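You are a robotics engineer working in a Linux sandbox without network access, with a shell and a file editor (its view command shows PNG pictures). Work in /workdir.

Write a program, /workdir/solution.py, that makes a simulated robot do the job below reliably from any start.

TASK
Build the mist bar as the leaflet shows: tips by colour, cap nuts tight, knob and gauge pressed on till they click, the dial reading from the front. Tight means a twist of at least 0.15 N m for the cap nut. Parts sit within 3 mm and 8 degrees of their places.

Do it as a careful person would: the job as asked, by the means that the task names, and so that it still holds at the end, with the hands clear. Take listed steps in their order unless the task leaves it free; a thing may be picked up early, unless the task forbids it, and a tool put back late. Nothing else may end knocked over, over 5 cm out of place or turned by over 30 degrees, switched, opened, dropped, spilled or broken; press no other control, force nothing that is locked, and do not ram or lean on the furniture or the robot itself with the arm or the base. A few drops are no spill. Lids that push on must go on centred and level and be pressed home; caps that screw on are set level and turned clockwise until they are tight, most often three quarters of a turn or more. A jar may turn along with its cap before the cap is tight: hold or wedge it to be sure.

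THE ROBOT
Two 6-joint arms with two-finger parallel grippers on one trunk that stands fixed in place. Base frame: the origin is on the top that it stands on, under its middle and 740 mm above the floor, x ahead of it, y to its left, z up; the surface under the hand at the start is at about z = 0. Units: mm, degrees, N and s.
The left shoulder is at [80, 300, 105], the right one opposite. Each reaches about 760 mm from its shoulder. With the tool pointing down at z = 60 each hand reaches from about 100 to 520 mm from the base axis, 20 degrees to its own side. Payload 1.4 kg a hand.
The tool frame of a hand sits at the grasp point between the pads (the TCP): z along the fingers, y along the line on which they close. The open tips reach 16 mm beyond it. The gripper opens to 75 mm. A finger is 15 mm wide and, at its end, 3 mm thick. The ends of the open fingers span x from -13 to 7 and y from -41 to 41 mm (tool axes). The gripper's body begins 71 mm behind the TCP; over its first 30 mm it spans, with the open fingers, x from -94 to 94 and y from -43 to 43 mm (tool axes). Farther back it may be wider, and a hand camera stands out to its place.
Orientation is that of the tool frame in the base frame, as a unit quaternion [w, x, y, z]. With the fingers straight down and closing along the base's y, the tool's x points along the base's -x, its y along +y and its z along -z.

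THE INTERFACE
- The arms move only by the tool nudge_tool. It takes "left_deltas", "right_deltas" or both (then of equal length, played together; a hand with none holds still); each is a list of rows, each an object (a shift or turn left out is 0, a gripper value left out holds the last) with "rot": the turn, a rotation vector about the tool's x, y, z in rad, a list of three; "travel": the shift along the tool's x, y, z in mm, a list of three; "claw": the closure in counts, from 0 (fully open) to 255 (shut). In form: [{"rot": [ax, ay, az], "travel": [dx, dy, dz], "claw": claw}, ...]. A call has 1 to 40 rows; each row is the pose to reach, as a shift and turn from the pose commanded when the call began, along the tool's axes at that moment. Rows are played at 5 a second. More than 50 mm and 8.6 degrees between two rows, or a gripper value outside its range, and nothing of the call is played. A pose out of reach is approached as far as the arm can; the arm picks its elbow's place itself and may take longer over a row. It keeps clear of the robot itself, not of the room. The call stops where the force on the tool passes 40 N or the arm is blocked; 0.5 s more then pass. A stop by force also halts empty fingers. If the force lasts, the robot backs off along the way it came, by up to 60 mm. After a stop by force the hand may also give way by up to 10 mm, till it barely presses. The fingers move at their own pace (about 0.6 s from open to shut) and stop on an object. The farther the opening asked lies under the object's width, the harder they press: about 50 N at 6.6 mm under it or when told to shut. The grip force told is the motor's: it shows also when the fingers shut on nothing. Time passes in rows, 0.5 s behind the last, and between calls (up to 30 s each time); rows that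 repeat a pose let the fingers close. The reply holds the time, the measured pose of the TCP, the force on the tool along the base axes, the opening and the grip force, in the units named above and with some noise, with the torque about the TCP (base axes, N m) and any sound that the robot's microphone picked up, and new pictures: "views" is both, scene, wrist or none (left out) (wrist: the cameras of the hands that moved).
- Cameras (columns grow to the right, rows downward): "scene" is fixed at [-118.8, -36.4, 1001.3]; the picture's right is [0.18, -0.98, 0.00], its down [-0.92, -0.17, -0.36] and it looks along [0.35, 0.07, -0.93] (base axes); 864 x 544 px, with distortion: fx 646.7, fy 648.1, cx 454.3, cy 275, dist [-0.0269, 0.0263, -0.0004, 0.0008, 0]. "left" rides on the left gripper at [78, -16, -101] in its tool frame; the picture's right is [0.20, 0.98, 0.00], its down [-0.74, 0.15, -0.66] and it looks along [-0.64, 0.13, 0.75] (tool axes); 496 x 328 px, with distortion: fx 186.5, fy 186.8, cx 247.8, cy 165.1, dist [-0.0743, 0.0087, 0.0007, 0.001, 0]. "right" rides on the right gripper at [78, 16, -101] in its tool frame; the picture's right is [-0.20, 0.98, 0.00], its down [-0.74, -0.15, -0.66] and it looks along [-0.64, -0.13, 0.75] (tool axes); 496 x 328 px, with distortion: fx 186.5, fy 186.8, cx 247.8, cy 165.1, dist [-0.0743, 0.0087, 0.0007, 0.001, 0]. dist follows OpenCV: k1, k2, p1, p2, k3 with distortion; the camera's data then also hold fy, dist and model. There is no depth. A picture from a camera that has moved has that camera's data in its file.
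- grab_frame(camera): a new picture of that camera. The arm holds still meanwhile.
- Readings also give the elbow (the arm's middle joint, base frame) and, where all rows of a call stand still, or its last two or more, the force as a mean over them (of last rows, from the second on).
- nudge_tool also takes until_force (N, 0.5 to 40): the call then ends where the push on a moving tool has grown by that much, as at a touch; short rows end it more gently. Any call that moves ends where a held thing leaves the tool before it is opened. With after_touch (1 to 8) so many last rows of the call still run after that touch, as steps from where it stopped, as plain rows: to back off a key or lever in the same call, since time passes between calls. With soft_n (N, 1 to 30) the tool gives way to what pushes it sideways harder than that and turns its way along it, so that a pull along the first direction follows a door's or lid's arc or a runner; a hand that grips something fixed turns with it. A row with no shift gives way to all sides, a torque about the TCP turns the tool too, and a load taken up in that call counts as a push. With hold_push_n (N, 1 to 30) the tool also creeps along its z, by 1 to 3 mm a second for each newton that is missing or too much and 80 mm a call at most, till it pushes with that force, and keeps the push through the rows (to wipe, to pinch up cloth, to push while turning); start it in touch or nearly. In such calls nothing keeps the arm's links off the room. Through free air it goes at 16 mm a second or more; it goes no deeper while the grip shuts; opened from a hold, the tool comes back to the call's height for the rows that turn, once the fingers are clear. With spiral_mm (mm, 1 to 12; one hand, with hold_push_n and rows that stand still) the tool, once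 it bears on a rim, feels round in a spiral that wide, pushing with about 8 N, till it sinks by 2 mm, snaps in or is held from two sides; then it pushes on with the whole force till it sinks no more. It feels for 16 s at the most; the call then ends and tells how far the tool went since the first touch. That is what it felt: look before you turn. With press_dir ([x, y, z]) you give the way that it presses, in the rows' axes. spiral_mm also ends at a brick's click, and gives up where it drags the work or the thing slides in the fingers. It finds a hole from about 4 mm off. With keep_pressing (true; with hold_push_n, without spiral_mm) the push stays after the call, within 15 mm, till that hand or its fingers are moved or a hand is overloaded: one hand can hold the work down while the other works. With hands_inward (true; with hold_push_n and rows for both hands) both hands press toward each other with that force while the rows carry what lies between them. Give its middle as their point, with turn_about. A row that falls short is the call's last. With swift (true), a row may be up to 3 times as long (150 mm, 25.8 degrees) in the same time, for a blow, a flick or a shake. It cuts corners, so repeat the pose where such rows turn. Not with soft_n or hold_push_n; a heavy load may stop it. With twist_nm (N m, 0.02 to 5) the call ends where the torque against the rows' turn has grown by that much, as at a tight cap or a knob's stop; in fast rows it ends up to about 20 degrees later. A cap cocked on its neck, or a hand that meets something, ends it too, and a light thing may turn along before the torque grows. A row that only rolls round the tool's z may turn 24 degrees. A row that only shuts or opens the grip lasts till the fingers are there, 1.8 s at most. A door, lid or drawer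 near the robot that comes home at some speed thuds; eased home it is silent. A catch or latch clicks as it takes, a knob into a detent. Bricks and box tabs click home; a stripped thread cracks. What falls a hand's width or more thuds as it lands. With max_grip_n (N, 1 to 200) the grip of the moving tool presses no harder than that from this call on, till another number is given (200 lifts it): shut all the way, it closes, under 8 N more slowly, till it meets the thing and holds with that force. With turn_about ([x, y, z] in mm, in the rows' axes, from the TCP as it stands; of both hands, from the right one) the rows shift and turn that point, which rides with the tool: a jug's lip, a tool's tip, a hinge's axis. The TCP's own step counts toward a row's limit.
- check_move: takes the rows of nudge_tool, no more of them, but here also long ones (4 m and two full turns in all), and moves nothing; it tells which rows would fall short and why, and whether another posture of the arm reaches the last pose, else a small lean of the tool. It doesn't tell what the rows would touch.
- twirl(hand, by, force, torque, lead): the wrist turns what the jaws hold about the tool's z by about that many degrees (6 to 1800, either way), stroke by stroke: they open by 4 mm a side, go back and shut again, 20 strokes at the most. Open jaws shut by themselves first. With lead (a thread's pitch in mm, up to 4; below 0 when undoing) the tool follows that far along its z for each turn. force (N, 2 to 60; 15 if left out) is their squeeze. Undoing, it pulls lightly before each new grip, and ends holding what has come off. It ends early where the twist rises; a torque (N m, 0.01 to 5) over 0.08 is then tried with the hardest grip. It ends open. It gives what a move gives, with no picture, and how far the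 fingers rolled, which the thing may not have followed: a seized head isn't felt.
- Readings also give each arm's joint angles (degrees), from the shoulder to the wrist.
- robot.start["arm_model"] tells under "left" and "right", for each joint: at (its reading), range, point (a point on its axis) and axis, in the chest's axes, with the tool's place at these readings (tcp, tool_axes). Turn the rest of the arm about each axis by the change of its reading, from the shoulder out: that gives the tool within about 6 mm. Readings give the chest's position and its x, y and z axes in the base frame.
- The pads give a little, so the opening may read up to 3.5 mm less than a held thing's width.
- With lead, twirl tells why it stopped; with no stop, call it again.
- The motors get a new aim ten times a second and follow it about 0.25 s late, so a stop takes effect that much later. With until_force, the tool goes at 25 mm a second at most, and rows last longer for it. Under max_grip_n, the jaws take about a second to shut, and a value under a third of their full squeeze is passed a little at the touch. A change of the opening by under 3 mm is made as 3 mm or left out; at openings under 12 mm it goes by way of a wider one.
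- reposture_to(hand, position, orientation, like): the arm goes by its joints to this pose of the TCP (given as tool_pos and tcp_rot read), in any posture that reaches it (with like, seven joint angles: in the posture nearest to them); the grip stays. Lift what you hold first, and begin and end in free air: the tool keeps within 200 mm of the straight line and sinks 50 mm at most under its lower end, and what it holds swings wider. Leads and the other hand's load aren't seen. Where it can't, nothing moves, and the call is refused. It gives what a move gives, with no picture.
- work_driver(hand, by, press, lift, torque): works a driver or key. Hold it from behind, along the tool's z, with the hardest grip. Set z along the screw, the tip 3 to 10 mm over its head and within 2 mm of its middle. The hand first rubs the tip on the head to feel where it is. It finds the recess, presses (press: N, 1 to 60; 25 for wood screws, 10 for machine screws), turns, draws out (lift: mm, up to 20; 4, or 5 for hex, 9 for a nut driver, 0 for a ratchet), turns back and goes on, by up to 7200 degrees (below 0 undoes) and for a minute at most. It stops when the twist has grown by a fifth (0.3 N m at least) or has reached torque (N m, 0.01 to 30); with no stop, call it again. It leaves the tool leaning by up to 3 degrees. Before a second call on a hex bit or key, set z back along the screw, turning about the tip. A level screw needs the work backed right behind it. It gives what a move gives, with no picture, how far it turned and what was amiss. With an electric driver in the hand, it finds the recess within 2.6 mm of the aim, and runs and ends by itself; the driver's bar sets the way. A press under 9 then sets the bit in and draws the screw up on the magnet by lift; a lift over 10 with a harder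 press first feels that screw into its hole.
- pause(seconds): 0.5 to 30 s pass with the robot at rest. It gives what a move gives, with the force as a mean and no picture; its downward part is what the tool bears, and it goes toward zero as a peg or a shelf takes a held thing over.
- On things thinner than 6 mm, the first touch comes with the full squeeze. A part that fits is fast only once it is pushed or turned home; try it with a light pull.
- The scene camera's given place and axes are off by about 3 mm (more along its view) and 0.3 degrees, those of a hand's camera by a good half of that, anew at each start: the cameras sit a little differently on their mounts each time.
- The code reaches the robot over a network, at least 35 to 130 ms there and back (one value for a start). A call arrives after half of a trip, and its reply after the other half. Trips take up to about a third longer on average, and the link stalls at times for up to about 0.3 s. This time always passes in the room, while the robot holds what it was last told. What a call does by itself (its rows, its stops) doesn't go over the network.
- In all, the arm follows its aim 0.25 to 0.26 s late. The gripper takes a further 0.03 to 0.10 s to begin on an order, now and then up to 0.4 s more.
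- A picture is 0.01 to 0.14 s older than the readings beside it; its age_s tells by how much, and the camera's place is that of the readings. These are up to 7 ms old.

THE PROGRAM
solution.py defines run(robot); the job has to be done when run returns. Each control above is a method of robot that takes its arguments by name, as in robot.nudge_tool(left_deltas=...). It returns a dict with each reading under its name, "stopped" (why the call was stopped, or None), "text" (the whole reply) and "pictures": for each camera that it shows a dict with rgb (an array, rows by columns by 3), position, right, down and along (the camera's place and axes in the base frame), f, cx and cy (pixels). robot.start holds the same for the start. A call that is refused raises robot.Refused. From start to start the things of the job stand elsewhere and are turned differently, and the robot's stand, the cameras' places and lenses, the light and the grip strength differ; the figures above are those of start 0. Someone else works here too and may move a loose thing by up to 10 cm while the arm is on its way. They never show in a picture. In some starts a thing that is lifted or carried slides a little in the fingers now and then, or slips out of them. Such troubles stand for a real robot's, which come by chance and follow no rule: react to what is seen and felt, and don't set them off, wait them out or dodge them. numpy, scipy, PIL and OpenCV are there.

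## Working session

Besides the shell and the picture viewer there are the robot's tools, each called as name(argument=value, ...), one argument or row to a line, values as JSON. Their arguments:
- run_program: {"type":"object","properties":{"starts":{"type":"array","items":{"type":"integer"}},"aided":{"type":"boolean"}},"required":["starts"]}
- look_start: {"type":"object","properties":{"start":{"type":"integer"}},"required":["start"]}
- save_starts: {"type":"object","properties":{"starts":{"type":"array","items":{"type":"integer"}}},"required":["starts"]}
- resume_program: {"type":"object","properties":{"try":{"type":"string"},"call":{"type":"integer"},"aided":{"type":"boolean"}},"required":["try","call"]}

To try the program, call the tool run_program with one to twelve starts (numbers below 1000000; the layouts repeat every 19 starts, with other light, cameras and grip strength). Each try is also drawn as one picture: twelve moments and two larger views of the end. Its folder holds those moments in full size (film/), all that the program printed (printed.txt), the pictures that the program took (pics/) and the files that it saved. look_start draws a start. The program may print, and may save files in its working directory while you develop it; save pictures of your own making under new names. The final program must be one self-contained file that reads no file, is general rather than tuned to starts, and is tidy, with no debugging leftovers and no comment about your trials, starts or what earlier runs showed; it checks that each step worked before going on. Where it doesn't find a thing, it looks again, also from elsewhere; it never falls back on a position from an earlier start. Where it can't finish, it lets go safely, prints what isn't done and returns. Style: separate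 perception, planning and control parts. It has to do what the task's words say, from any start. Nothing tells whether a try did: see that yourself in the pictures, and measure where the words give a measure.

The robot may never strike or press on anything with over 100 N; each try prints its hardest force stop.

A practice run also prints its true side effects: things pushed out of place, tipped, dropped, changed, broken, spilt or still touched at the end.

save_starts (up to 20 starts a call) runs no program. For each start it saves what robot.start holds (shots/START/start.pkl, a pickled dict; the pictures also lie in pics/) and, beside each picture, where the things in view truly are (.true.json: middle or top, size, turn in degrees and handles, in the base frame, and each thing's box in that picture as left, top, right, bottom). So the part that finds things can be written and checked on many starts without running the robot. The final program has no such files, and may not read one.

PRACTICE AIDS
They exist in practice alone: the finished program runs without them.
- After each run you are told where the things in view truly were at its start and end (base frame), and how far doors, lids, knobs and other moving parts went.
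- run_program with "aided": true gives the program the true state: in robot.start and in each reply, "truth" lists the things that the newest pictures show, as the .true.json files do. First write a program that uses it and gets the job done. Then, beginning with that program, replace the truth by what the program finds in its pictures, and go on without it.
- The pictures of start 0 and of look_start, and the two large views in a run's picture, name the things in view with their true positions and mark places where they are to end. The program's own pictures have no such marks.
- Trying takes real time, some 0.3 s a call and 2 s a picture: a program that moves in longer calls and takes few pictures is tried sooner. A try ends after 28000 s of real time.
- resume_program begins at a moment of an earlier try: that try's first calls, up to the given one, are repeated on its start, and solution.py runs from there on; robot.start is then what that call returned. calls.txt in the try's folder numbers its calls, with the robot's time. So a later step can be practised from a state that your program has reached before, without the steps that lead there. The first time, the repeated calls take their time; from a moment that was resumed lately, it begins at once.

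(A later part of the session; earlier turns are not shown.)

```bash
cd /workdir; cat src/f*.py src/g*.py
```

```text
# =============================================================================
# Planning: grasps, detours over the table, and paths
# =============================================================================

DOWNWARD = np.diag([-1.0, 1.0, -1.0])
TRAVEL_HEIGHT = 88.0          # of the lowest point of the hand and of what it holds
SPINS = rad(np.arange(0, 360, 15))
UPRIGHT_TILTS, OTHER_TILTS = rad([0, -10, 10, 20, 30]), rad([-39, -36, -24, -12, 0, 12, 24, 36, 42, 46])
STROKE = SPINS[:7]            # the turns through which the hand goes back between two grips of a cap nut
DETOUR_COST = 6.0
NO_WAY, cost_of = (np.inf, None), itemgetter(0)


def pointing(yaw, tilt=0.0):
    """The orientation of a tool whose fingers point down and lean by `tilt` toward the heading `yaw`."""
    return turn(yaw * Z_AXIS) @ turn(-tilt * Y_AXIS) @ DOWNWARD


@lru_cache(maxsize=None)
def gripper_points(openings):
    """Points that cover the gripper at some openings, and the extra room that each should have."""
    pieces = [(piece.surface(gap) + side * opening / 2 * Y_AXIS, room) for opening in openings for side in FINGERS
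              for piece, gap, room in zip(FINGERS[side], (5, 11), (0, 1))]
    pieces += [(block.surface(30), 5) for block in GRIPPER_BLOCKS]
    return np.vstack([points for points, _ in pieces]), np.concatenate([[room] * len(points) for points, room in pieces])


def room_around(arm, tools, openings, solids):
    """For each tool pose, how much room the gripper and its camera have to spare."""
    points, needed = gripper_points(openings)
    camera = apply(arm.nominal_mount, CAMERA_BLOCK.corners)
    points, needed = np.vstack([points, camera]), np.r_[needed, [5] * len(camera)]
    placed = points @ np.swapaxes(tools[:, :3, :3], 1, 2) + tools[:, None, :3, 3]
    return (np.minimum(clearances(placed, solids), placed[..., 2]) - needed).min(1)


def reach_costs(arm, tools):
    """For each tool pose, how awkward it is for the arm; inf where it is out of reach."""
    joints = arm.solve(tools)
    miss = arm.tool(joints) - tools
    low, high = arm.usable_limits()
    spare = deg(np.minimum(joints - low, high - joints)).min(-1)
    reached = (norm(miss[..., :3, 3], axis=-1) < 0.5) & (np.abs(miss[..., :3, :3]).max((-1, -2)) < 0.005) & (spare > 1.5)
    ends = arm.chain(joints)[1][..., [1, 2, 3, 5], :]
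    links = np.linspace(ends[..., :-1, :], ends[..., 1:, :], 7)
    room = np.minimum(flat_distance(links, (0, 0)) - 100, flat_distance(links, arm.base * (1, -1, 1)) - 150).min((0, -1))
    costs = (10 - spare).clip(0) ** 2 / 20 + 0.4 * joints[..., 5] ** 2 + (40 - room).clip(0) ** 2 / 400
    return np.where(reached & (room > 0), costs, np.inf)


def pose_costs(arm, tools, openings, solids):
    """For each tool pose, how hard it is to work there, coming from above; inf where it can't be done."""
    costs = np.full(len(tools), np.inf)
    near = np.flatnonzero((tools[:, 2, 2] < -0.55) & (flat_distance(tools[:, :3, 3], arm.base) < 700))
    if len(near):
        costs[near] = reach_costs(arm, np.array([tools[near], raised(tools[near], 30)])).max(0)
    reached = np.flatnonzero(np.isfinite(costs))
    if len(reached):
        room = room_around(arm, tools[reached], openings, solids)
        costs[reached] += np.where(room > 0.3, (6 - room).clip(0) ** 2 / 4, np.inf)
    return costs


def stances(frame):
    """The poses that look the same as this one for a round part, and have a level y for the pads to close along."""
    axis = frame[:3, 2]
    if abs(axis[2]) > 0.95:
        return [frame @ flat_pose(0, 0, spin) for spin in SPINS]
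    across = unit(np.cross(Z_AXIS, axis))
    return [pose(frame[:3, 3], np.c_[np.cross(side * across, axis), side * across, axis]) for side in (-1, 1)]


def grasp_at(kind, stance, tilt, floor):
    """The tool's pose for taking a part, with the fingertips as deep as the floor allows."""
    rotation = pointing(heading_of(stance[:3, 1]) - np.pi / 2, tilt)
    tool = pose(apply(stance, kind.grip.height * Z_AXIS) + (kind.grip.depth - FINGER_REACH) * rotation[:, 2], rotation)
    lowest = max(floor + 1, apply(stance, kind.grip.height * Z_AXIS)[2] - kind.grip.depth)
    return shifted(tool, (lowest - apply(tool, FINGERTIP)[:, 2].min()) * rotation[:, 2] / rotation[2, 2])


def leanings(shape, frame):
    """The frame of a standing part, and leaning ones from which the part settles there, each with a cost."""
    lean = 0.5 * np.arctan2(shape.profile[shape.profile[:, 1] < shape.bottom + 0.1, 0].max(), shape.middle[2])
    return [(raised(frame @ pose(rotation=turn(angle * Y_AXIS)), shape.radius * np.sin(abs(angle))), 3.0 * bool(angle))
            for angle in (0, -lean, lean)]


@dataclass
class Move:
    """One hand takes a part and brings it to another pose."""
    arm: Arm
    part: Part
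    grasp: np.ndarray     # the tool's pose when it takes the part
    opening: float        # of the fingers as they come down
    goal: np.ndarray      # the part's pose at the end
    release: np.ndarray   # the tool's pose there
    cost: float


def is_on_table(goal):
    return goal[2, 3] < 21


class Planner:
    """Chooses the arm, the grasp and any detours by which a part gets to its place."""

    def __init__(self, scene, arms):
        self.scene, self.arms = scene, arms
        self.failures = []  # moves that went wrong

    def distrust(self, kind, arm, tools):
        """For each tool pose, an extra cost for being like one at which a move went wrong."""
        costs = np.zeros(len(tools))
        for move in (move for move in self.failures if move.arm is arm and move.part.kind is kind):
            for failed in (move.grasp, move.release):
                alike = np.einsum("nij,ij->n", tools[:, :3, :3], failed[:3, :3]) > 1 + 2 * np.cos(rad(25))
                costs += (flat_distance(tools[:, :3, 3], failed[:3, 3]) < 20) * (1 + 2 * alike)
        return costs

    def grasps(self, part, arm, tilts):
        """For each way of holding the part, the best grasp, as (grip, tool pose, opening, cost).

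        The grip is the tool's pose in the part's frame.
        """
        kind, solids, floor = part.kind, self.scene.solids(without=part), self.scene.floor_at(part.middle)
        frames = stances(part.pose)
        groups = [frames] if len(frames) > 2 and not part.keyed else [[frame] for frame in frames]
        for group, tilt in itertools.product(groups, tilts):
            tools = np.array([grasp_at(kind, frame, tilt, floor) for frame in group])
            openings = [kind.grip.width + spare for spare in (14, 8)]
            costs = np.array([pose_costs(arm, tools, (opening, kind.grip.width), solids) + extra
                              for opening, extra in zip(openings, (0, 1.5))]) + self.distrust(kind, arm, tools)
            width, best = np.unravel_index(costs.argmin(), costs.shape)
            if np.isfinite(costs.min()):
                grip = inverse(part.pose if part.keyed else group[best]) @ tools[best]
                yield grip, tools[best], openings[width], costs.min()

    def release(self, part, arm, grip, goal):
        """The cost and the tool's pose of the best way to hold a part at a goal, which is a port or the table."""
        kind, solids = part.kind, self.scene.solids(without=part)
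        options = [(frame, 0.0) for frame in ([goal] if part.keyed and not is_on_table(goal) else stances(goal))]
        if is_on_table(goal) and goal[2, 2] > 0.95 and not part.upright:
            options = [option for frame, _ in options for option in leanings(kind.shape, frame)]
        frames, extras = map(np.array, zip(*options))
        tools, short = frames @ grip, 0 if is_on_table(goal) else kind.fit.release - kind.fit.seat
        costs = pose_costs(arm, raised(tools, short), (kind.grip.width + 8,), solids)
        if kind is NUT and short:
            costs = np.max([np.roll(costs, -steps) for steps in range(len(STROKE))], 0)
        costs += extras + self.distrust(kind, arm, tools)
        return costs.min(), tools[costs.argmin()]

    def moves(self, part, goals):
        """For each arm and goal, the best move there, if there is one."""
        best = {}
        for arm in self.arms:
            for grip, grasp, opening, cost in self.grasps(part, arm, UPRIGHT_TILTS if part.upright else OTHER_TILTS):
                cost += (deg(np.arccos(-grasp[2, 2].clip(-1, 1))) / 10) ** 2 * part.upright
                for number, goal in enumerate(goals):
                    more, release = self.release(part, arm, grip, goal)
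                    if cost + more < getattr(best.get((arm, number)), "cost", np.inf):
                        best[arm, number] = Move(arm, part, grasp, opening, goal, release, cost + more)
        return sorted(best.values(), key=lambda move: move.cost)

    def free_spots(self, part, arms, count):
        """Open places on the table that the arms reach with ease."""
        points = np.pad(TABLE_GRID[::8, ::8], ((0, 0), (0, 0), (0, 1)), constant_values=2)
        bare = ndimage.distance_transform_edt(self.scene.bare_table)[::8, ::8] * CELL
        room = clearances(points, self.scene.solids(without=part), 70.0)
        awkward = sum((np.abs(flat_distance(points, arm.base) - 300) - 70).clip(0) for arm in arms)
        merit = np.where((bare > 12) & (room > 20), room - 0.4 * awkward - 0.03 * flat_distance(points, part.middle), -np.inf)
        spots = []
        while len(spots) < count and np.isfinite(merit.max()):
            spots.append(points[np.unravel_index(merit.argmax(), merit.shape)] * (1, 1, 0))
            merit[flat_distance(points, spots[-1]) < 45] = -np.inf
        return spots

    def resting_places(self, part):
        """Poses on the table in which the part may be put down: first the upright ones, then those on its side."""
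        shape = part.kind.shape
        spots = [spot for arms in (self.arms, *zip(self.arms)) for spot in self.free_spots(part, arms, len(arms) + 1)]
        yield [flat_pose(*spot[:2], 0) for spot in spots]
        if not part.upright:
            lean, height = min(shape.rests(), key=lambda rest: abs(rest[0] - np.pi / 2))
            yield [pose(spot + height * Z_AXIS, turn(yaw * Z_AXIS) @ turn(lean * Y_AXIS)) @ pose(-shape.middle)
                   for spot in spots[::2] for yaw in SPINS[::3]]

    def best_way(self, part, goal, detours):
        """The cost and the first move of the easiest way to the goal by at most so many stops on the table."""
        ways = [(move.cost, move) for move in self.moves(part, [goal])] if part.upright else []
        for rests in self.resting_places(part) if detours else []:
            if min(ways, default=NO_WAY, key=cost_of)[0] < (2 if part.upright else np.inf) * DETOUR_COST:
                break
            for move in self.moves(part, rests)[:8]:
                onward, _ = self.best_way(Part(part.kind, move.goal), goal, detours - 1)
                ways.append((DETOUR_COST + move.cost + onward, move))
                if detours > 1 and np.isfinite(onward):
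                    break
        return min([NO_WAY] + ways, key=cost_of)

    def next_move(self, kind, goal):
        """The first move of the easiest way to bring a part of this kind to the goal; None if there is no way."""
        parts = [part for part in self.scene.loose if part.kind is kind]
        for detours in range(3):
            cost, move = min([NO_WAY] + [self.best_way(part, goal, detours) for part in parts], key=cost_of)
            if cost < (np.inf if detours else 2 * DETOUR_COST):
                break
        return move


class HoleSearch:
    """Where to aim a part next, given that the camera may be a little off and where the part did not go in.

    Places are offsets from the hole as seen, along and across the camera's line of sight.
    """

    DOUBT, CAPTURE = np.array([1.5, 0.7]), 0.7

    def __init__(self):
        self.places = np.stack(np.meshgrid(*[np.arange(-5, 5.1, 0.25)] * 2), -1)
        self.odds = (1 + ((self.places / self.DOUBT) ** 2).sum(-1) / 4) ** -3

    def next_place(self):
        return self.places.reshape(-1, 2)[ndimage.gaussian_filter(self.odds, 2).argmax()]

    def rule_out(self, place):
        self.odds *= 1 - 0.8 * np.exp(-(norm(self.places - place, axis=-1) / self.CAPTURE) ** 2 / 2)


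def above(tool, held=()):
    """The tool pose, raised if need be till the gripper and the points that it holds are at travel height."""
    lowest = apply(tool, np.vstack([gripper_points((40,))[0], *held]))[:, 2].min()
    return raised(tool, max(0.0, TRAVEL_HEIGHT - lowest))


def route(arm, start, end, solids):
    """Joint readings that lead from one raised posture to another, drawn in and up where that is needed."""
    shares = np.linspace(0, 1, 25)[:, None]
    plain = start + shares * (end - start)
    tools = arm.tool(plain)
    tools[:, 2, 3] = np.linspace(tools[0, 2, 3], tools[-1, 2, 3], len(tools))
    inward = unit((arm.base - tools[:, :3, 3]) * (1, 1, 0))
    choices = []
    for pull, lift in ((0, 0), (50, 10), (100, 30), (150, 60), (-50, 30), (-100, 60)):
        path = arm.solve(shifted(tools, np.sin(np.pi * shares) * (pull * inward + lift * Z_AXIS)), plain)
        room = room_around(arm, arm.tool(path), (40,), solids)
        choices.append((room.min(), path[1:]))
        if room.min() > min(12, room[0] - 1, room[-1] - 1):
            break
    return max(choices, key=lambda choice: choice[0])[1]


def arm_solids(arm, joints, opening):
    """An arm's links and gripper as obstacles, each with its pose."""
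    ends = arm.chain(joints)[1][[1, 2, 3, 5]]
    links = [(cylinder(50, norm(end - start)), pose(start, turn_onto(Z_AXIS, unit(end - start))))
             for start, end in zip(ends, ends[1:])]
    tool = arm.tool(joints)
    return links + [(solid, tool @ frame) for solid, frame in gripper_solids(opening)]


# =============================================================================
# Control: moving one hand
# =============================================================================

FULL_OPENING = 75.0
ROWS_PER_CALL = 20
SHOULDER, WRIST = [1], [3, 4]  # the joints that lift the tool, and those that swing it sideways
JOINT_LAG = rad([0.17, 0.24, 0.2, 0.27, 0.2, 0.2])  # by which friction keeps each joint behind its aim


class Trouble(Exception):
    """A step did not go as planned."""


class Stopped(Trouble):
    """The robot ended a move early."""


class Hand:
    """One arm with its gripper and camera. All poses given to it are true poses."""

    def __init__(self, robot, side):
        self.robot, self.side = robot, side
        start, view = robot.start, robot.start["pictures"][side]
        self.arm = Arm(start["arm_model"][side], pose(start["chest position"], squared_up(start["chest axes"])), None)
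        self.arm.nominal_mount = inverse(self.arm.home_tool) @ self.read_camera(view)
        self.lens = Lens(view)
        self.take_in(start)
        self.aim = self.joints

    @staticmethod
    def read_camera(view):
        return pose(view["position"], squared_up([view["right"], view["down"], view["along"]]))

    def take_in(self, reply):
        """Updates the hand's state from a reply."""
        w, x, y, z = reply[self.side + "_tcp_rot"]
        reading = pose(reply[self.side + "_tool_pos"], Rotation.from_quat([x, y, z, w]).as_matrix())
        view = (reply.get("pictures") or {}).get(self.side)
        if view:
            reading[:3, :3] = (self.read_camera(view) @ inverse(self.arm.nominal_mount))[:3, :3]
        joints = rad(reply[self.side + "_joint angles"])[self.arm.real]
        self.joints = self.arm.solve_read(reading, joints, (joints - 0.1, joints + 0.1), 3)
        self.opening = reply[self.side + "_width"]
        self.reply = reply
        self.picture = Picture(view["rgb"], self.lens, self.arm, self.joints, self.opening) if view else None

    @property
    def tool(self):
        return self.arm.tool(self.joints)

    def strides(self, waypoints, speed):
        """How many rows each step between some joint readings takes at `speed` mm a second."""
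        tools = self.arm.read_tool(waypoints)
        turns = Rotation.from_matrix(tools[1:, :3, :3] @ np.swapaxes(tools[:-1, :3, :3], 1, 2)).magnitude()
        return np.maximum(norm(np.diff(tools[:, :3, 3], axis=0), axis=1) / (0.2 * speed), turns / rad(7)) + 1e-9

    def play(self, path, opening=None, look=False, **options):
        """Sends the aim along a path of joint readings, a row or more each."""
        path = np.vstack([self.aim, path])
        path = np.vstack([np.linspace(start, end, int(np.ceil(rows / 1.1)) + 1)[1:]
                          for start, end, rows in zip(path, path[1:], self.strides(path, 200))])
        for first in range(0, len(path), ROWS_PER_CALL):
            piece = path[first:first + ROWS_PER_CALL]
            steps = inverse(self.arm.read_tool(self.aim)) @ self.arm.read_tool(piece)
            rows = [{"travel": step[:3, 3].tolist(), "rot": turn_vector(step[:3, :3]).tolist()} for step in steps]
            if opening is not None:
                for row in rows:
                    row["claw"] = int(round(255 * np.clip(1 - opening / FULL_OPENING, 0, 1)))
            views = "wrist" if look and first + ROWS_PER_CALL >= len(path) else "none"
            self.take_in(self.robot.nudge_tool(**{self.side + "_deltas": rows}, views=views, **options))
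            self.aim = piece[-1]
            if self.reply["stopped"]:
                trace('  STOP', self.reply["stopped"][:90], calls())  #DEV
                self.aim = self.joints
                raise Stopped(f"the {self.side} hand was {self.reply['stopped']}")
            if "out of reach" in self.reply["text"]:
                short = norm(step_between(self.tool, self.arm.tool(self.aim))[:3])
                trace('  REACH', short, [line for line in self.reply["text"].split('\n') if 'reach' in line], calls())  #DEV
                self.relax()
                if short > 12:
                    raise Trouble(f"the {self.side} hand does not reach far enough")

    def relax(self):
        """Sets the robot's aim to where the hand is. A call that stops or falls short leaves it a little off."""
        self.aim = self.joints
        reading = self.arm.read_tool(self.aim)
        self.take_in(self.robot.reposture_to(
            hand=self.side, position=reading[:3, 3].tolist(), like=self.reply[self.side + "_joint angles"],
            orientation=np.roll(Rotation.from_matrix(reading[:3, :3]).as_quat(), 1).tolist()))

    def hold(self, rows=1, **options):
        self.play([self.aim] * rows, **options)

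    def look(self):
        """A picture from where the hand is now."""
        if self.picture is None:
            self.hold(look=True)
        return self.picture

    def follow(self, waypoints, speed=150.0, **options):
        """Goes smoothly through closely spaced joint readings, at most at `speed` mm a second."""
        waypoints = np.vstack([self.aim, waypoints])
        progress = np.r_[0, np.cumsum(self.strides(waypoints, speed))]
        pace = np.minimum(1, 0.4 + 0.3 * np.arange(500))
        paces = next(paces for paces in (np.minimum(pace[:count], pace[:count][::-1]) for count in range(1, 500))
                     if paces.sum() >= progress[-1])
        marks = np.cumsum(paces) / paces.sum() * progress[-1]
        path = np.stack([np.interp(marks, progress, joint) for joint in waypoints.T], -1)
        self.play(list(path) + [path[-1]] * options.get("look", False), **options)

    def aim_for(self, joints):
        """The aim that should bring the joints to rest at these readings, given their friction."""
        way = joints - self.joints
        lag = self.aim - self.joints
        lag = np.sign(way) * np.clip(np.sign(way) * lag, 0.5 * JOINT_LAG, 3 * JOINT_LAG)
        lag = np.where(np.abs(way) > rad(0.7), np.sign(way) * JOINT_LAG, lag)
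        aim = np.where(np.abs(way) > rad(0.04), joints + lag, self.aim)
        return aim.clip(self.arm.limits[0] + 0.002, self.arm.limits[1] - 0.002)

    def glide(self, target, speed=60.0, **options):
        """Moves the tool along a straight line."""
        start = self.tool
        step = step_between(start, target)
        shares = np.linspace(0, 1, 2 + int(norm(step[:3]) / 8 + norm(step[3:]) / 0.1))[1:]
        path = self.arm.solve(np.array([moved(start, share * step) for share in shares]),
                              np.tile(self.joints, (len(shares), 1)))
        self.follow(path + self.aim_for(path[-1]) - path[-1], speed, **options)

    def slopes(self, point):
        """For each joint, how a point that rides with the tool moves as the joint turns."""
        _, points, axes = self.arm.chain(self.arm.true_joints(self.joints, self.arm.errors))
        return np.cross(axes, point - self.arm.drift(self.arm.errors) - points)

    def inch(self, point, shift, moving, rows=1, **options):
        """Shifts a point that rides with the tool by turning only some joints. Friction keeps the others still."""
        way = np.zeros(6)
        way[moving] = np.linalg.lstsq(self.slopes(point)[moving].T, shift, rcond=None)[0]
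        low, high = self.arm.usable_limits()
        if (np.minimum(self.joints + way - low, high - self.joints - way)[moving] < rad(0.5)).any():
            return self.glide(shifted(self.tool, shift), 25, **options)
        aim = np.where(np.abs(way) > rad(0.06), self.aim_for(self.joints + way), self.joints)
        self.play([aim - way * (1 - row / rows) for row in range(1, rows + 1)], **options)

    def wiggle(self, size=rad(1.2), **options):
        """Stirs with the wrist, which works a part that has caught its hole further in."""
        angles = np.arange(0, 4 * np.pi, np.pi / 3)
        path = np.tile(self.aim, (len(angles) + 1, 1))
        path[:-1, WRIST] += size * np.c_[np.cos(angles), np.sin(angles)]
        self.play(list(path), **options)

    def pushing(self, path, force):
        """The aims that make the tool push down with a force (N) along a path of joint readings."""
        return np.array([joints + self.arm.lead_for(joints, -force * Z_AXIS) for joints in path])

    def press(self, force):
        self.play(self.pushing([self.joints] * 3, force))

    @property
    def clicked(self):
        """Whether a click was heard in the last move."""
        return any(sound in self.reply["text"].partition("heard:")[2] for sound in ("snap", "click"))

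    def twist(self, torque):
        """Turns clockwise, seen from above, by at most 24 degrees. Tells whether it met this torque (N m)."""
        for _ in range(6):
            self.play([self.joints + self.arm.lead_for(self.joints, 0 * Z_AXIS, -2 * torque)] * 3)
            trace('   twist', self.reply[self.side + "_ft_torque"][2], yt(self.tool))  #DEV
            if self.reply[self.side + "_ft_torque"][2] > torque:
                return True
        return False

    def ease(self):
        """Takes the strain off the joints, so that the hand does not spring when it lets go."""
        self.play([self.joints])

    def close(self, force):
        self.hold(2, opening=0, max_grip_n=force, look=True)

    def open(self, opening):
        self.hold(2, opening=opening)
```

```bash
cd /workdir; cat src/h*.py src/i*.py src/j*.py
```

```text
# =============================================================================
# Control: looking around, taking parts and putting them in
# =============================================================================

# Where the left hand looks from, as x, y, z, yaw and tilt; the right hand mirrors them.
INNER_VIEWS = [(260, 300, 135, 0, 0), (230, 120, 135, 0, 0), (200, 150, 135, -100, 0), (200, 0, 130, -90, 0),
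               (260, -10, 125, 35, 8)]
OUTER_VIEWS = [(320, 0, 120, -30, 10), (340, 110, 130, 0, 0), (340, 190, 130, -85, -8), (330, 330, 135, 15, 0),
               (320, 480, 130, 10, 10), (240, 490, 135, 70, 0), (170, 420, 125, 100, 0)]
VIEW_CHANGES = [(0, 0, 0, 0, 0), (-45, 35, -10, 30, 0), (30, -35, 0, -30, 10), (-70, -20, -10, -40, -10)]
PARKED = 230, 360, 140, 20, 0


def view_pose(hand, x, y, z, yaw, tilt):
    side = np.sign(hand.arm.base[1])
    return pose((x, side * y, z), pointing(side * rad(yaw), rad(tilt)))


class Worker:
    """Moves the two hands over the table, one at a time."""

    def __init__(self, robot):
        self.hands = [Hand(robot, side) for side in ("left", "right")]
        self.scene = Scene([hand.arm for hand in self.hands])
        self.planner = Planner(self.scene, [hand.arm for hand in self.hands])
        self.busy, self.view_changes = None, itertools.cycle(VIEW_CHANGES)

    def hand_of(self, arm):
        return next(hand for hand in self.hands if hand.arm is arm)

    def travel(self, hand, tool, held=(), **options):
        """Takes the hand over the things on the table to above a pose, after parking the other hand."""
        other = next(each for each in self.hands if each is not hand)
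        if self.busy is other:
            self.travel(other, view_pose(other, *PARKED))
        self.busy = hand
        if above(hand.tool, held)[2, 3] > hand.tool[2, 3] + 6:
            hand.glide(above(hand.tool, held), 100)
        solids = self.scene.solids() + arm_solids(other.arm, other.joints, other.opening)
        end = hand.arm.solve(above(tool, held))
        path = route(hand.arm, hand.joints, end, solids)
        hand.follow(path + hand.aim_for(end) - end, 200, **options)

    def views(self, hand, tools, opening=0):
        """Pictures from those of some tool poses that have room."""
        pictures = []
        for tool in tools:
            reached = hand.arm.tool(hand.arm.solve(tool))
            if room_around(hand.arm, reached[None], (0,), self.scene.solids())[0] > 15:
                self.travel(hand, tool, opening=opening, look=True)
                pictures.append(hand.look())
        return pictures

    def survey(self):
        """Looks over the whole table, calibrates the arms and finds the things. Tells whether the bar was found."""
        scene, pictures = self.scene, [hand.look() for hand in self.hands]
        for hand in self.hands:
            tools = [view_pose(hand, *view) for view in INNER_VIEWS]
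            pictures += self.views(hand, tools[:1], 75) + self.views(hand, tools[1:2], 20) + self.views(hand, tools[2:])
        if scene.calibrate(pictures):
            scene.leaflet = find_leaflet(top_view(pictures, 3, scene.robot_solids + scene.bar.solids()))
        for hand, order in zip(self.hands[::-1], (1, -1)):
            tools = [view_pose(hand, *view) for view in OUTER_VIEWS[::order]]
            pictures += self.views(hand, [tool for tool in tools if scene.bar is None or scene.on_table(tool[:3, 3], 50)])
        if not scene.calibrate(pictures):
            return False
        scene.find_fixtures(pictures)
        scene.find_parts(pictures)
        scene.refine_calibration(pictures)
        return True

    def look_again(self):
        """Forgets where the loose parts were and finds them anew, each time from other places. Returns the pictures."""
        scene, pictures = self.scene, []
        change = next(self.view_changes)
        for hand in sorted(self.hands, key=lambda hand: hand is not self.busy):
            tools = [view_pose(hand, *(view + change)) for view in np.array(INNER_VIEWS + OUTER_VIEWS)]
            pictures += self.views(hand, [tool for tool in tools if scene.on_table(tool[:3, 3], 50)])
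        scene.loose = []
        scene.find_fixtures(pictures)
        scene.find_parts(pictures)
        return pictures

    def park(self):
        if self.busy:
            self.travel(self.busy, view_pose(self.busy, *PARKED))


# =============================================================================
# Control: taking a part and putting it in its place
# =============================================================================

class Handler:
    """Carries out one move of one part."""

    HOVER = 2.5          # height over a rim from which the part is aimed
    PROBE = 5.0          # how far the aim goes under a rim; the soft arm turns that into about 3 N
    CAUGHT = 2.5         # depth under the rim that shows that the part has found its way in
    NUT_TORQUE = 0.3     # N m; twice what counts as tight, as the reading includes the wrist's friction
    LEAST_STROKES = 6    # a nut that binds sooner is not on its thread

    def __init__(self, worker, move):
        self.worker, self.scene, self.move = worker, worker.scene, move
        self.hand, self.kind, self.hold = worker.hand_of(move.arm), move.part.kind, None

    # ---- Taking, carrying and putting down

    def arrive(self, tool, held=(), opening=None):
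        self.worker.travel(self.hand, tool, held, opening=opening)
        self.hand.relax()

    def track(self, tool, reach=6):
        """The grasp, following the part to where the hand's camera shows it."""
        part = self.move.part
        case('track', self)  #DEV
        seen = located(part, [self.hand.look()], self.scene.solids(without=part), reach)
        trace('   track %.2f' % seen.score, local(self.hand, seen.middle - part.middle), truth(self.kind, seen.middle))  #DEV
        if seen.score < FAIR_SCORE:
            raise Trouble(f"the {self.kind.name} is not where it was")
        tool, part.pose = seen.pose @ inverse(part.pose) @ tool, seen.pose
        return tool

    def feel_floor(self, tool):
        """The grasp, corrected in height by touching what the part rests on, if the fingertips come that near to it."""
        hand, part = self.hand, self.move.part
        floor, solids = self.scene.floor_at(part.middle), self.scene.solids(without=part)
        gap = apply(tool, FINGERTIP)[:, 2].min() - floor
        if gap > 10 or room_around(hand.arm, raised(tool, 1 - gap)[None], (self.move.opening,), solids)[0] < 0.5:
            return tool
        hand.glide(raised(tool, 3 - gap), 40)
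        hand.inch(hand.tool[:3, 3], (tool[2, 3] - gap - 7 - hand.tool[2, 3]) * Z_AXIS, SHOULDER, 4)
        error = np.clip(apply(hand.tool, FINGERTIP)[:, 2].min() - floor, -4, 4)
        trace('  floor', round(gap, 1), 'err %.1f' % error, hand.reply[hand.side + '_force'])  #DEV
        part.pose = raised(part.pose, error)
        return raised(tool, error)

    def approach(self):
        """Brings the open fingers round the part."""
        hand = self.hand
        self.arrive(self.move.grasp, opening=self.move.opening)
        tool = self.track(self.move.grasp)
        hand.glide(raised(tool, 22), 100, look=True)
        tool = self.feel_floor(self.track(tool))
        for attempt in range(6):
            miss = tool[:3, 3] - hand.tool[:3, 3]
            if attempt and norm(miss[:2]) < 1.2 and abs(miss[2]) < 0.7:
                break
            if norm(miss) > 4:
                hand.glide(tool, look=True)
            else:
                hand.inch(hand.tool[:3, 3], miss, SHOULDER + WRIST, look=True)
            tool = self.track(tool, 4)
        trace('  take tries', attempt, 'miss', miss)  #DEV

    def take(self):
        hand, part = self.hand, self.move.part
        self.approach()
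        hand.close(self.kind.grip.force)
        if abs(hand.opening - self.kind.grip.width + 1) > 3.5:
            raise Trouble(f"the fingers did not close on the {self.kind.name}")
        case('closed', self)  #DEV
        self.hold = Hold(hand.look(), located(part, [hand.look()], self.scene.solids(without=part), 4))
        trace('  closed %.1f' % hand.opening, 'mid', apply(self.hold.frame, self.kind.shape.middle), truth(self.kind, part.middle))  #DEV
        self.scene.loose.remove(part)
        hand.glide(raised(hand.tool, 30), 60, look=True)
        self.check_hold()
        if part.keyed:
            self.hold.frame = self.hold.frame @ flat_pose(0, 0, needle_turn([(hand.look(), self.held_pose())]))

    @property
    def holding(self):
        return self.hold is not None and self.hand.opening > self.kind.grip.width / 3

    def check_hold(self):
        """Makes sure that the part is still held, and follows any slip."""
        if not self.holding:
            raise Trouble(f"the {self.kind.name} has slipped out of the fingers")
        case('slip', self)  #DEV
        self.hold.follow_slip(self.hand.look(), self.scene.solids())

    def held_pose(self):
        """The part's pose in the newest picture."""
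        case('held', self)  #DEV
        frame = self.hold.seen_in(self.hand.look(), self.scene.solids()) if self.holding else None
        if frame is None:
            raise Trouble(f"the {self.kind.name} is not seen in the fingers")
        return frame

    def release_for(self, goals):
        """The best tool pose that brings the part, as it is held now, to one of some poses."""
        options = [self.worker.planner.release(self.move.part, self.hand.arm, inverse(self.hold.frame), goal)
                   for goal in goals]
        cost, tool = min([NO_WAY] + options, key=cost_of)
        if tool is None or not np.isfinite(cost):
            raise Trouble(f"the {self.kind.name} can't be set down the way it is held")
        return tool

    def carry(self, goals, height):
        """Brings the part to a height above one of some poses. Returns the tool's pose for setting it there."""
        for _ in range(3):
            tool, before = self.release_for(goals), self.hold.frame
            self.arrive(raised(tool, height), [self.hold.corners()])
            self.check_hold()
            if angle_between(before[:3, 2], self.hold.frame[:3, 2]) < rad(2):
                break
        trace('  carry', yt(tool), calls())  #DEV
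        tool = shifted(tool, tool[:3, :3] @ (before - self.hold.frame)[:3, 3])
        self.hand.glide(raised(tool, height), 80, look=True)
        return tool

    def put_down(self, goals):
        """Sets the part on the table, at one of some poses."""
        hand = self.hand
        tool = self.carry(goals, 10)
        hand.glide(raised(tool, 3), 40)
        hand.inch(hand.tool[:3, 3], (tool[2, 3] - 5 - hand.tool[2, 3]) * Z_AXIS, SHOULDER, 4)
        expected = Part(self.kind, hand.tool @ self.hold.frame)
        self.let_go()
        part = self.scene.examine(self.kind, expected.middle, [hand.look()], expected.axis)
        trace('  put down', round(part.score, 2), part.axis, truth(self.kind, part.middle))  #DEV
        if part.score < FAIR_SCORE:
            raise Trouble(f"the {self.kind.name} did not stay where it was put")
        self.scene.add_loose(part, [hand.look()])

    def let_go(self):
        self.hold = None
        self.hand.ease()
        self.hand.open(self.kind.grip.width + 8)
        self.hand.glide(raised(self.hand.tool, 24), 60, look=True)

    def give_up(self):
        """Frees the hand after a trouble: what it still holds goes back onto the table."""
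        with contextlib.suppress(Trouble):
            self.hand.ease()
        for goals in self.worker.planner.resting_places(self.move.part) if self.holding else []:
            with contextlib.suppress(Trouble):
                if self.holding:
                    return self.put_down(goals)
        with contextlib.suppress(Trouble):
            self.let_go()

    # ---- Fitting

    def miss(self, port):
        """The part's foot, and the way from there to the middle of the rim, as the newest picture shows them."""
        frame = self.held_pose()
        mouth = self.scene.mouth(self.hand.look(), port, [(self.kind.shape, frame)])
        self.shown = frame, mouth  #DEV
        return frame[:3, 3], mouth + self.kind.fit.entry * Z_AXIS - frame[:3, 3]

    @property
    def depth(self):
        """How far the part's foot is under the rim."""
        return self.kind.fit.entry - (self.hand.tool @ self.hold.frame)[2, 3]

    def level_axes(self):
        """Level directions along and across the camera's line of sight."""
        across = unit(self.hand.tool[:3, 1] * (1, 1, 0))
        return np.array([np.cross(across, Z_AXIS), across])

    def touch_down(self, port, aside, tolerance=0.45):
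        """Aims at the rim's middle, or `aside` it, and lowers the part till it rests."""
        hand = self.hand
        for attempt in range(8):
            foot, miss = self.miss(port)
            falling = hand.slopes(foot)[SHOULDER[0]]
            across = (miss + aside @ self.level_axes() - falling * miss[2] / falling[2]) * (1, 1, 0)
            hovering = abs(miss[2] + self.HOVER) < 1.2
            if hovering and norm(across) < tolerance * (1 + attempt / 6) or attempt == 7:
                break
            if hovering and norm(across) < 2.5:
                hand.inch(foot, across, WRIST, look=True)
            else:
                hand.inch(foot, across + (miss[2] + self.HOVER) * Z_AXIS, SHOULDER + WRIST, look=True)
        trace('   hover', attempt, local(hand, miss), 'lean %.0f' % deg(angle_between(self.shown[0][:3, 2], Z_AXIS)), truth(self.kind, apply(self.shown[0], self.kind.shape.middle) - self.shown[1] + self.scene.port(port)[:3, 3] * (1, 1, 0), hand))  #DEV
        hand.inch(foot, (miss[2] - self.PROBE - 2 * (not self.hold.height_known)) * Z_AXIS, SHOULDER, 3)

    def back_off(self, port):
        """Lifts the part off the rim on which it stands, after noting how high it sits in the fingers."""
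        foot, miss = self.miss(port)
        self.hold.stands_at(self.hand.look(), self.held_pose(), foot[2] + miss[2])
        trace('   rim z %.1f' % miss[2], 'then', local(self.hand, self.miss(port)[1]), truth(self.kind, apply(self.shown[0], self.kind.shape.middle) - self.shown[1] + self.scene.port(port)[:3, 3] * (1, 1, 0), self.hand))  #DEV
        self.hand.inch(foot, self.HOVER * Z_AXIS, SHOULDER, look=True)

    def engage(self, port):
        """Gets the part started in or on its place. Tells whether that worked."""
        hand, fit = self.hand, self.kind.fit
        self.carry([self.move.goal], fit.entry - fit.seat + 10)
        hand.glide(shifted(hand.tool, self.miss(port)[1] + 5 * Z_AXIS), 40, look=True)
        search = HoleSearch()
        for _ in range(8):
            if not self.hold.height_known:
                self.touch_down(port, np.array([0, 4.0]), 1.0)
                self.back_off(port)
            self.touch_down(port, search.next_place())
            if 0.7 < self.depth < self.CAUGHT + 1:
                hand.wiggle()
            trace('  peck %.1f' % self.depth, hand.reply[hand.side + '_force'])  #DEV
            if self.depth > self.CAUGHT:
                return True
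            search.rule_out(self.level_axes() @ -self.miss(port)[1])
            shot(self, port)  #DEV
            if self.depth < 0.7:
                self.back_off(port)
            else:
                hand.inch(hand.tool[:3, 3], (self.depth + self.HOVER) * Z_AXIS, SHOULDER, look=True)
        self.hold.height_known = False
        return False

    def sink(self):
        """Lowers the engaged part as far as the fingers allow."""
        hand, fit = self.hand, self.kind.fit
        for attempt in range(4):
            short = fit.entry - fit.release - self.depth
            if short < 1 + attempt / 2:
                trace('  sunk', attempt, '%.1f' % short, 'tips %.1f' % apply(hand.tool, FINGERTIP)[:, 2].min(), truth(self.kind, apply(hand.tool @ self.hold.frame, self.kind.shape.middle), hand))  #DEV
                return
            hand.glide(raised(hand.tool, -short - 2), 15)
            if attempt:
                hand.wiggle()
        raise Trouble(f"the {self.kind.name} jams")

    def snap_home(self):
        """Presses the engaged part till it clicks."""
        self.hand.glide(raised(self.hand.tool, self.depth + self.kind.fit.seat - self.kind.fit.entry), 15)
        for force in (5, 10, 15, 19, 23, 27, 31, 34):
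            if self.hand.clicked:
                trace('  snapped before', force, yaw_of(self.kind, self.hand.tool[:3, 3]))  #DEV
                return
            self.hand.press(force)
        if not self.hand.clicked:
            raise Trouble(f"the {self.kind.name} does not click")

    def set_on_thread(self, port):
        """Lowers the cap nut over the tip and turns it backward, so that it drops onto its thread.

        Returns the joint readings of that backward stroke.
        """
        hand, fit = self.hand, self.kind.fit
        self.carry([self.move.goal], fit.entry - fit.seat + 32)
        for height in (28, 12, 3):
            hand.glide(shifted(hand.tool, self.miss(port)[1] + height * Z_AXIS), 40, look=True)
        foot, miss = self.miss(port)
        axis = pose(foot + miss + (fit.release - fit.entry) * Z_AXIS)
        start = inverse(axis) @ shifted(hand.tool, axis[:3, 3] - foot)
        stroke = hand.arm.solve(np.array([axis @ flat_pose(0, 0, angle) @ start for angle in STROKE]))
        hand.follow(hand.pushing(stroke[:1], 2), 15)
        hand.follow(hand.pushing(stroke, 2))
        if self.depth < self.CAUGHT + 1:
            hand.wiggle()
        trace('  depth %.1f' % self.depth, truth(self.kind, axis[:3, 3] + 12 * Z_AXIS, hand))  #DEV
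        if self.depth < self.CAUGHT + 1:
            raise Trouble("the cap nut does not drop onto its thread")
        self.hold = None
        return stroke

    def screw_tight(self, stroke):
        """Turns the cap nut clockwise, stroke by stroke, till it is tight."""
        hand, snug = self.hand, False
        for count in range(22):
            hand.ease()
            hand.open(self.kind.grip.width + 9)
            hand.follow(stroke if count else stroke[-1:])
            hand.hold(2, opening=0, max_grip_n=45)
            if snug and hand.twist(self.NUT_TORQUE):
                trace('  TIGHT', count, truth(self.kind, self.move.goal[:3, 3] + 12 * Z_AXIS, hand), yaw_of(self.kind, self.move.goal[:3, 3]))  #DEV
                if count < self.LEAST_STROKES:
                    raise Trouble("the cap nut binds before it is home")
                return
            if snug:
                snug = False
                continue
            try:
                hand.follow(hand.pushing(stroke[::-1], 2), twist_nm=0.2)
            except Stopped:
                snug = True
            if count < 2 or count > 10: trace('  stroke', count, hand.tool[:3, 3], yt(hand.tool), hand.reply[hand.side + '_force'], truth(self.kind, self.move.goal[:3, 3] + 12 * Z_AXIS, hand), yaw_of(self.kind, self.move.goal[:3, 3]), heard(hand))  #DEV
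        raise Trouble("the cap nut does not get tight")

    def install(self, port):
        """Puts the part in or on a port in the way that its kind takes."""
        if self.kind is NUT:
            self.screw_tight(self.set_on_thread(port))
        elif not any(self.engage(port) for _ in range(2)):
            raise Trouble(f"the {self.kind.name} does not go in")
        elif self.kind in FASTENED:
            self.snap_home()
        else:
            self.sink()
        self.let_go()


# =============================================================================
# The job
# =============================================================================

MOVES_PER_STEP = 6


def leaflet_steps(patch_colours):
    """The steps in the leaflet's order, each a kind of part and its port."""
    tips = [TIPS[colour] for colour in patch_colours]
    nozzles = [step for kinds in ([STRAINER] * 3, [SEAL] * 3, tips, [NUT] * 3) for step in zip(kinds, NOZZLE_PORTS)]
    return nozzles + [(SPOOL, VALVE_PORT), (KNOB, VALVE_PORT), (GAUGE, GAUGE_PORT)]


def is_home(part):
    return part is not None and part.pose[2, 3] < part.kind.fit.seat + 3


def try_move(worker, move, port):
    """Carries out a move. Tells whether the part was fitted (True), put down (None) or met with trouble (False)."""
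    handler = Handler(worker, move)
    trace(move.part.kind.name, port, handler.hand.side, yt(move.grasp), yt(move.release), 'cost %.1f' % move.cost, move.part.middle, '->', move.goal[:3, 3], 'call', calls())  #DEV
    try:
        handler.take()
        if is_on_table(move.goal):
            return handler.put_down([move.goal])
        handler.install(port)
        return True
    except Trouble as trouble:
        print(f"Trying again, as {trouble}.")
        trace('TROUBLE', trouble, calls())  #DEV
        worker.planner.failures.append(move)
        handler.give_up()
        return False


def do_step(worker, kind, port):
    """Brings one part to its port, finding it anew after any trouble. Tells whether it is seen to be home."""
    scene = worker.scene
    for _ in range(MOVES_PER_STEP):
        move = worker.planner.next_move(kind, scene.seat_of(kind, port))
        if not move: trace('NO MOVE', kind.name, [(p.middle, p.axis) for p in scene.loose if p.kind is kind])  #DEV
        fitted_now = try_move(worker, move, port) if move else False
        if fitted_now is None:
            continue
        if fitted_now: snap(worker.busy, [(kind.shape, scene.seat_of(kind, port))], scene.port(port)[:3, 3] + (0, 0, 10), 'home'); trace('  home?', truth(kind, apply(scene.seat_of(kind, port), kind.shape.middle), worker.busy), yaw_of(kind, scene.port(port)[:3, 3]))  #DEV
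        if fitted_now and is_home(scene.seen_on(port, kind, [worker.busy.look()])):
            return True
        trace('LOOK AGAIN', calls())  #DEV
        pictures = worker.look_again()
        part = scene.seen_on(port, kind, pictures) if scene.missing(kind) else None
        if is_home(part) and (fitted_now or kind not in FASTENED):
            return True
        if part and kind is not NUT and not is_home(part):
            scene.loose.append(part)
    return False


def run(robot):
    worker = Worker(robot)
    if not worker.survey():
        print("Not done: the bar was not found.")
        return
    blocked = set()
    for kind, port in leaflet_steps(worker.scene.patch_colours):
        if port not in blocked and do_step(worker, kind, port):
            worker.scene.stacks[port].append(Part(kind, worker.scene.seat_of(kind, port)))
        else:
            blocked.add(port)
            print(f"Not done: the {kind.name} on port {port + 1} from the left.")
    worker.park()
```

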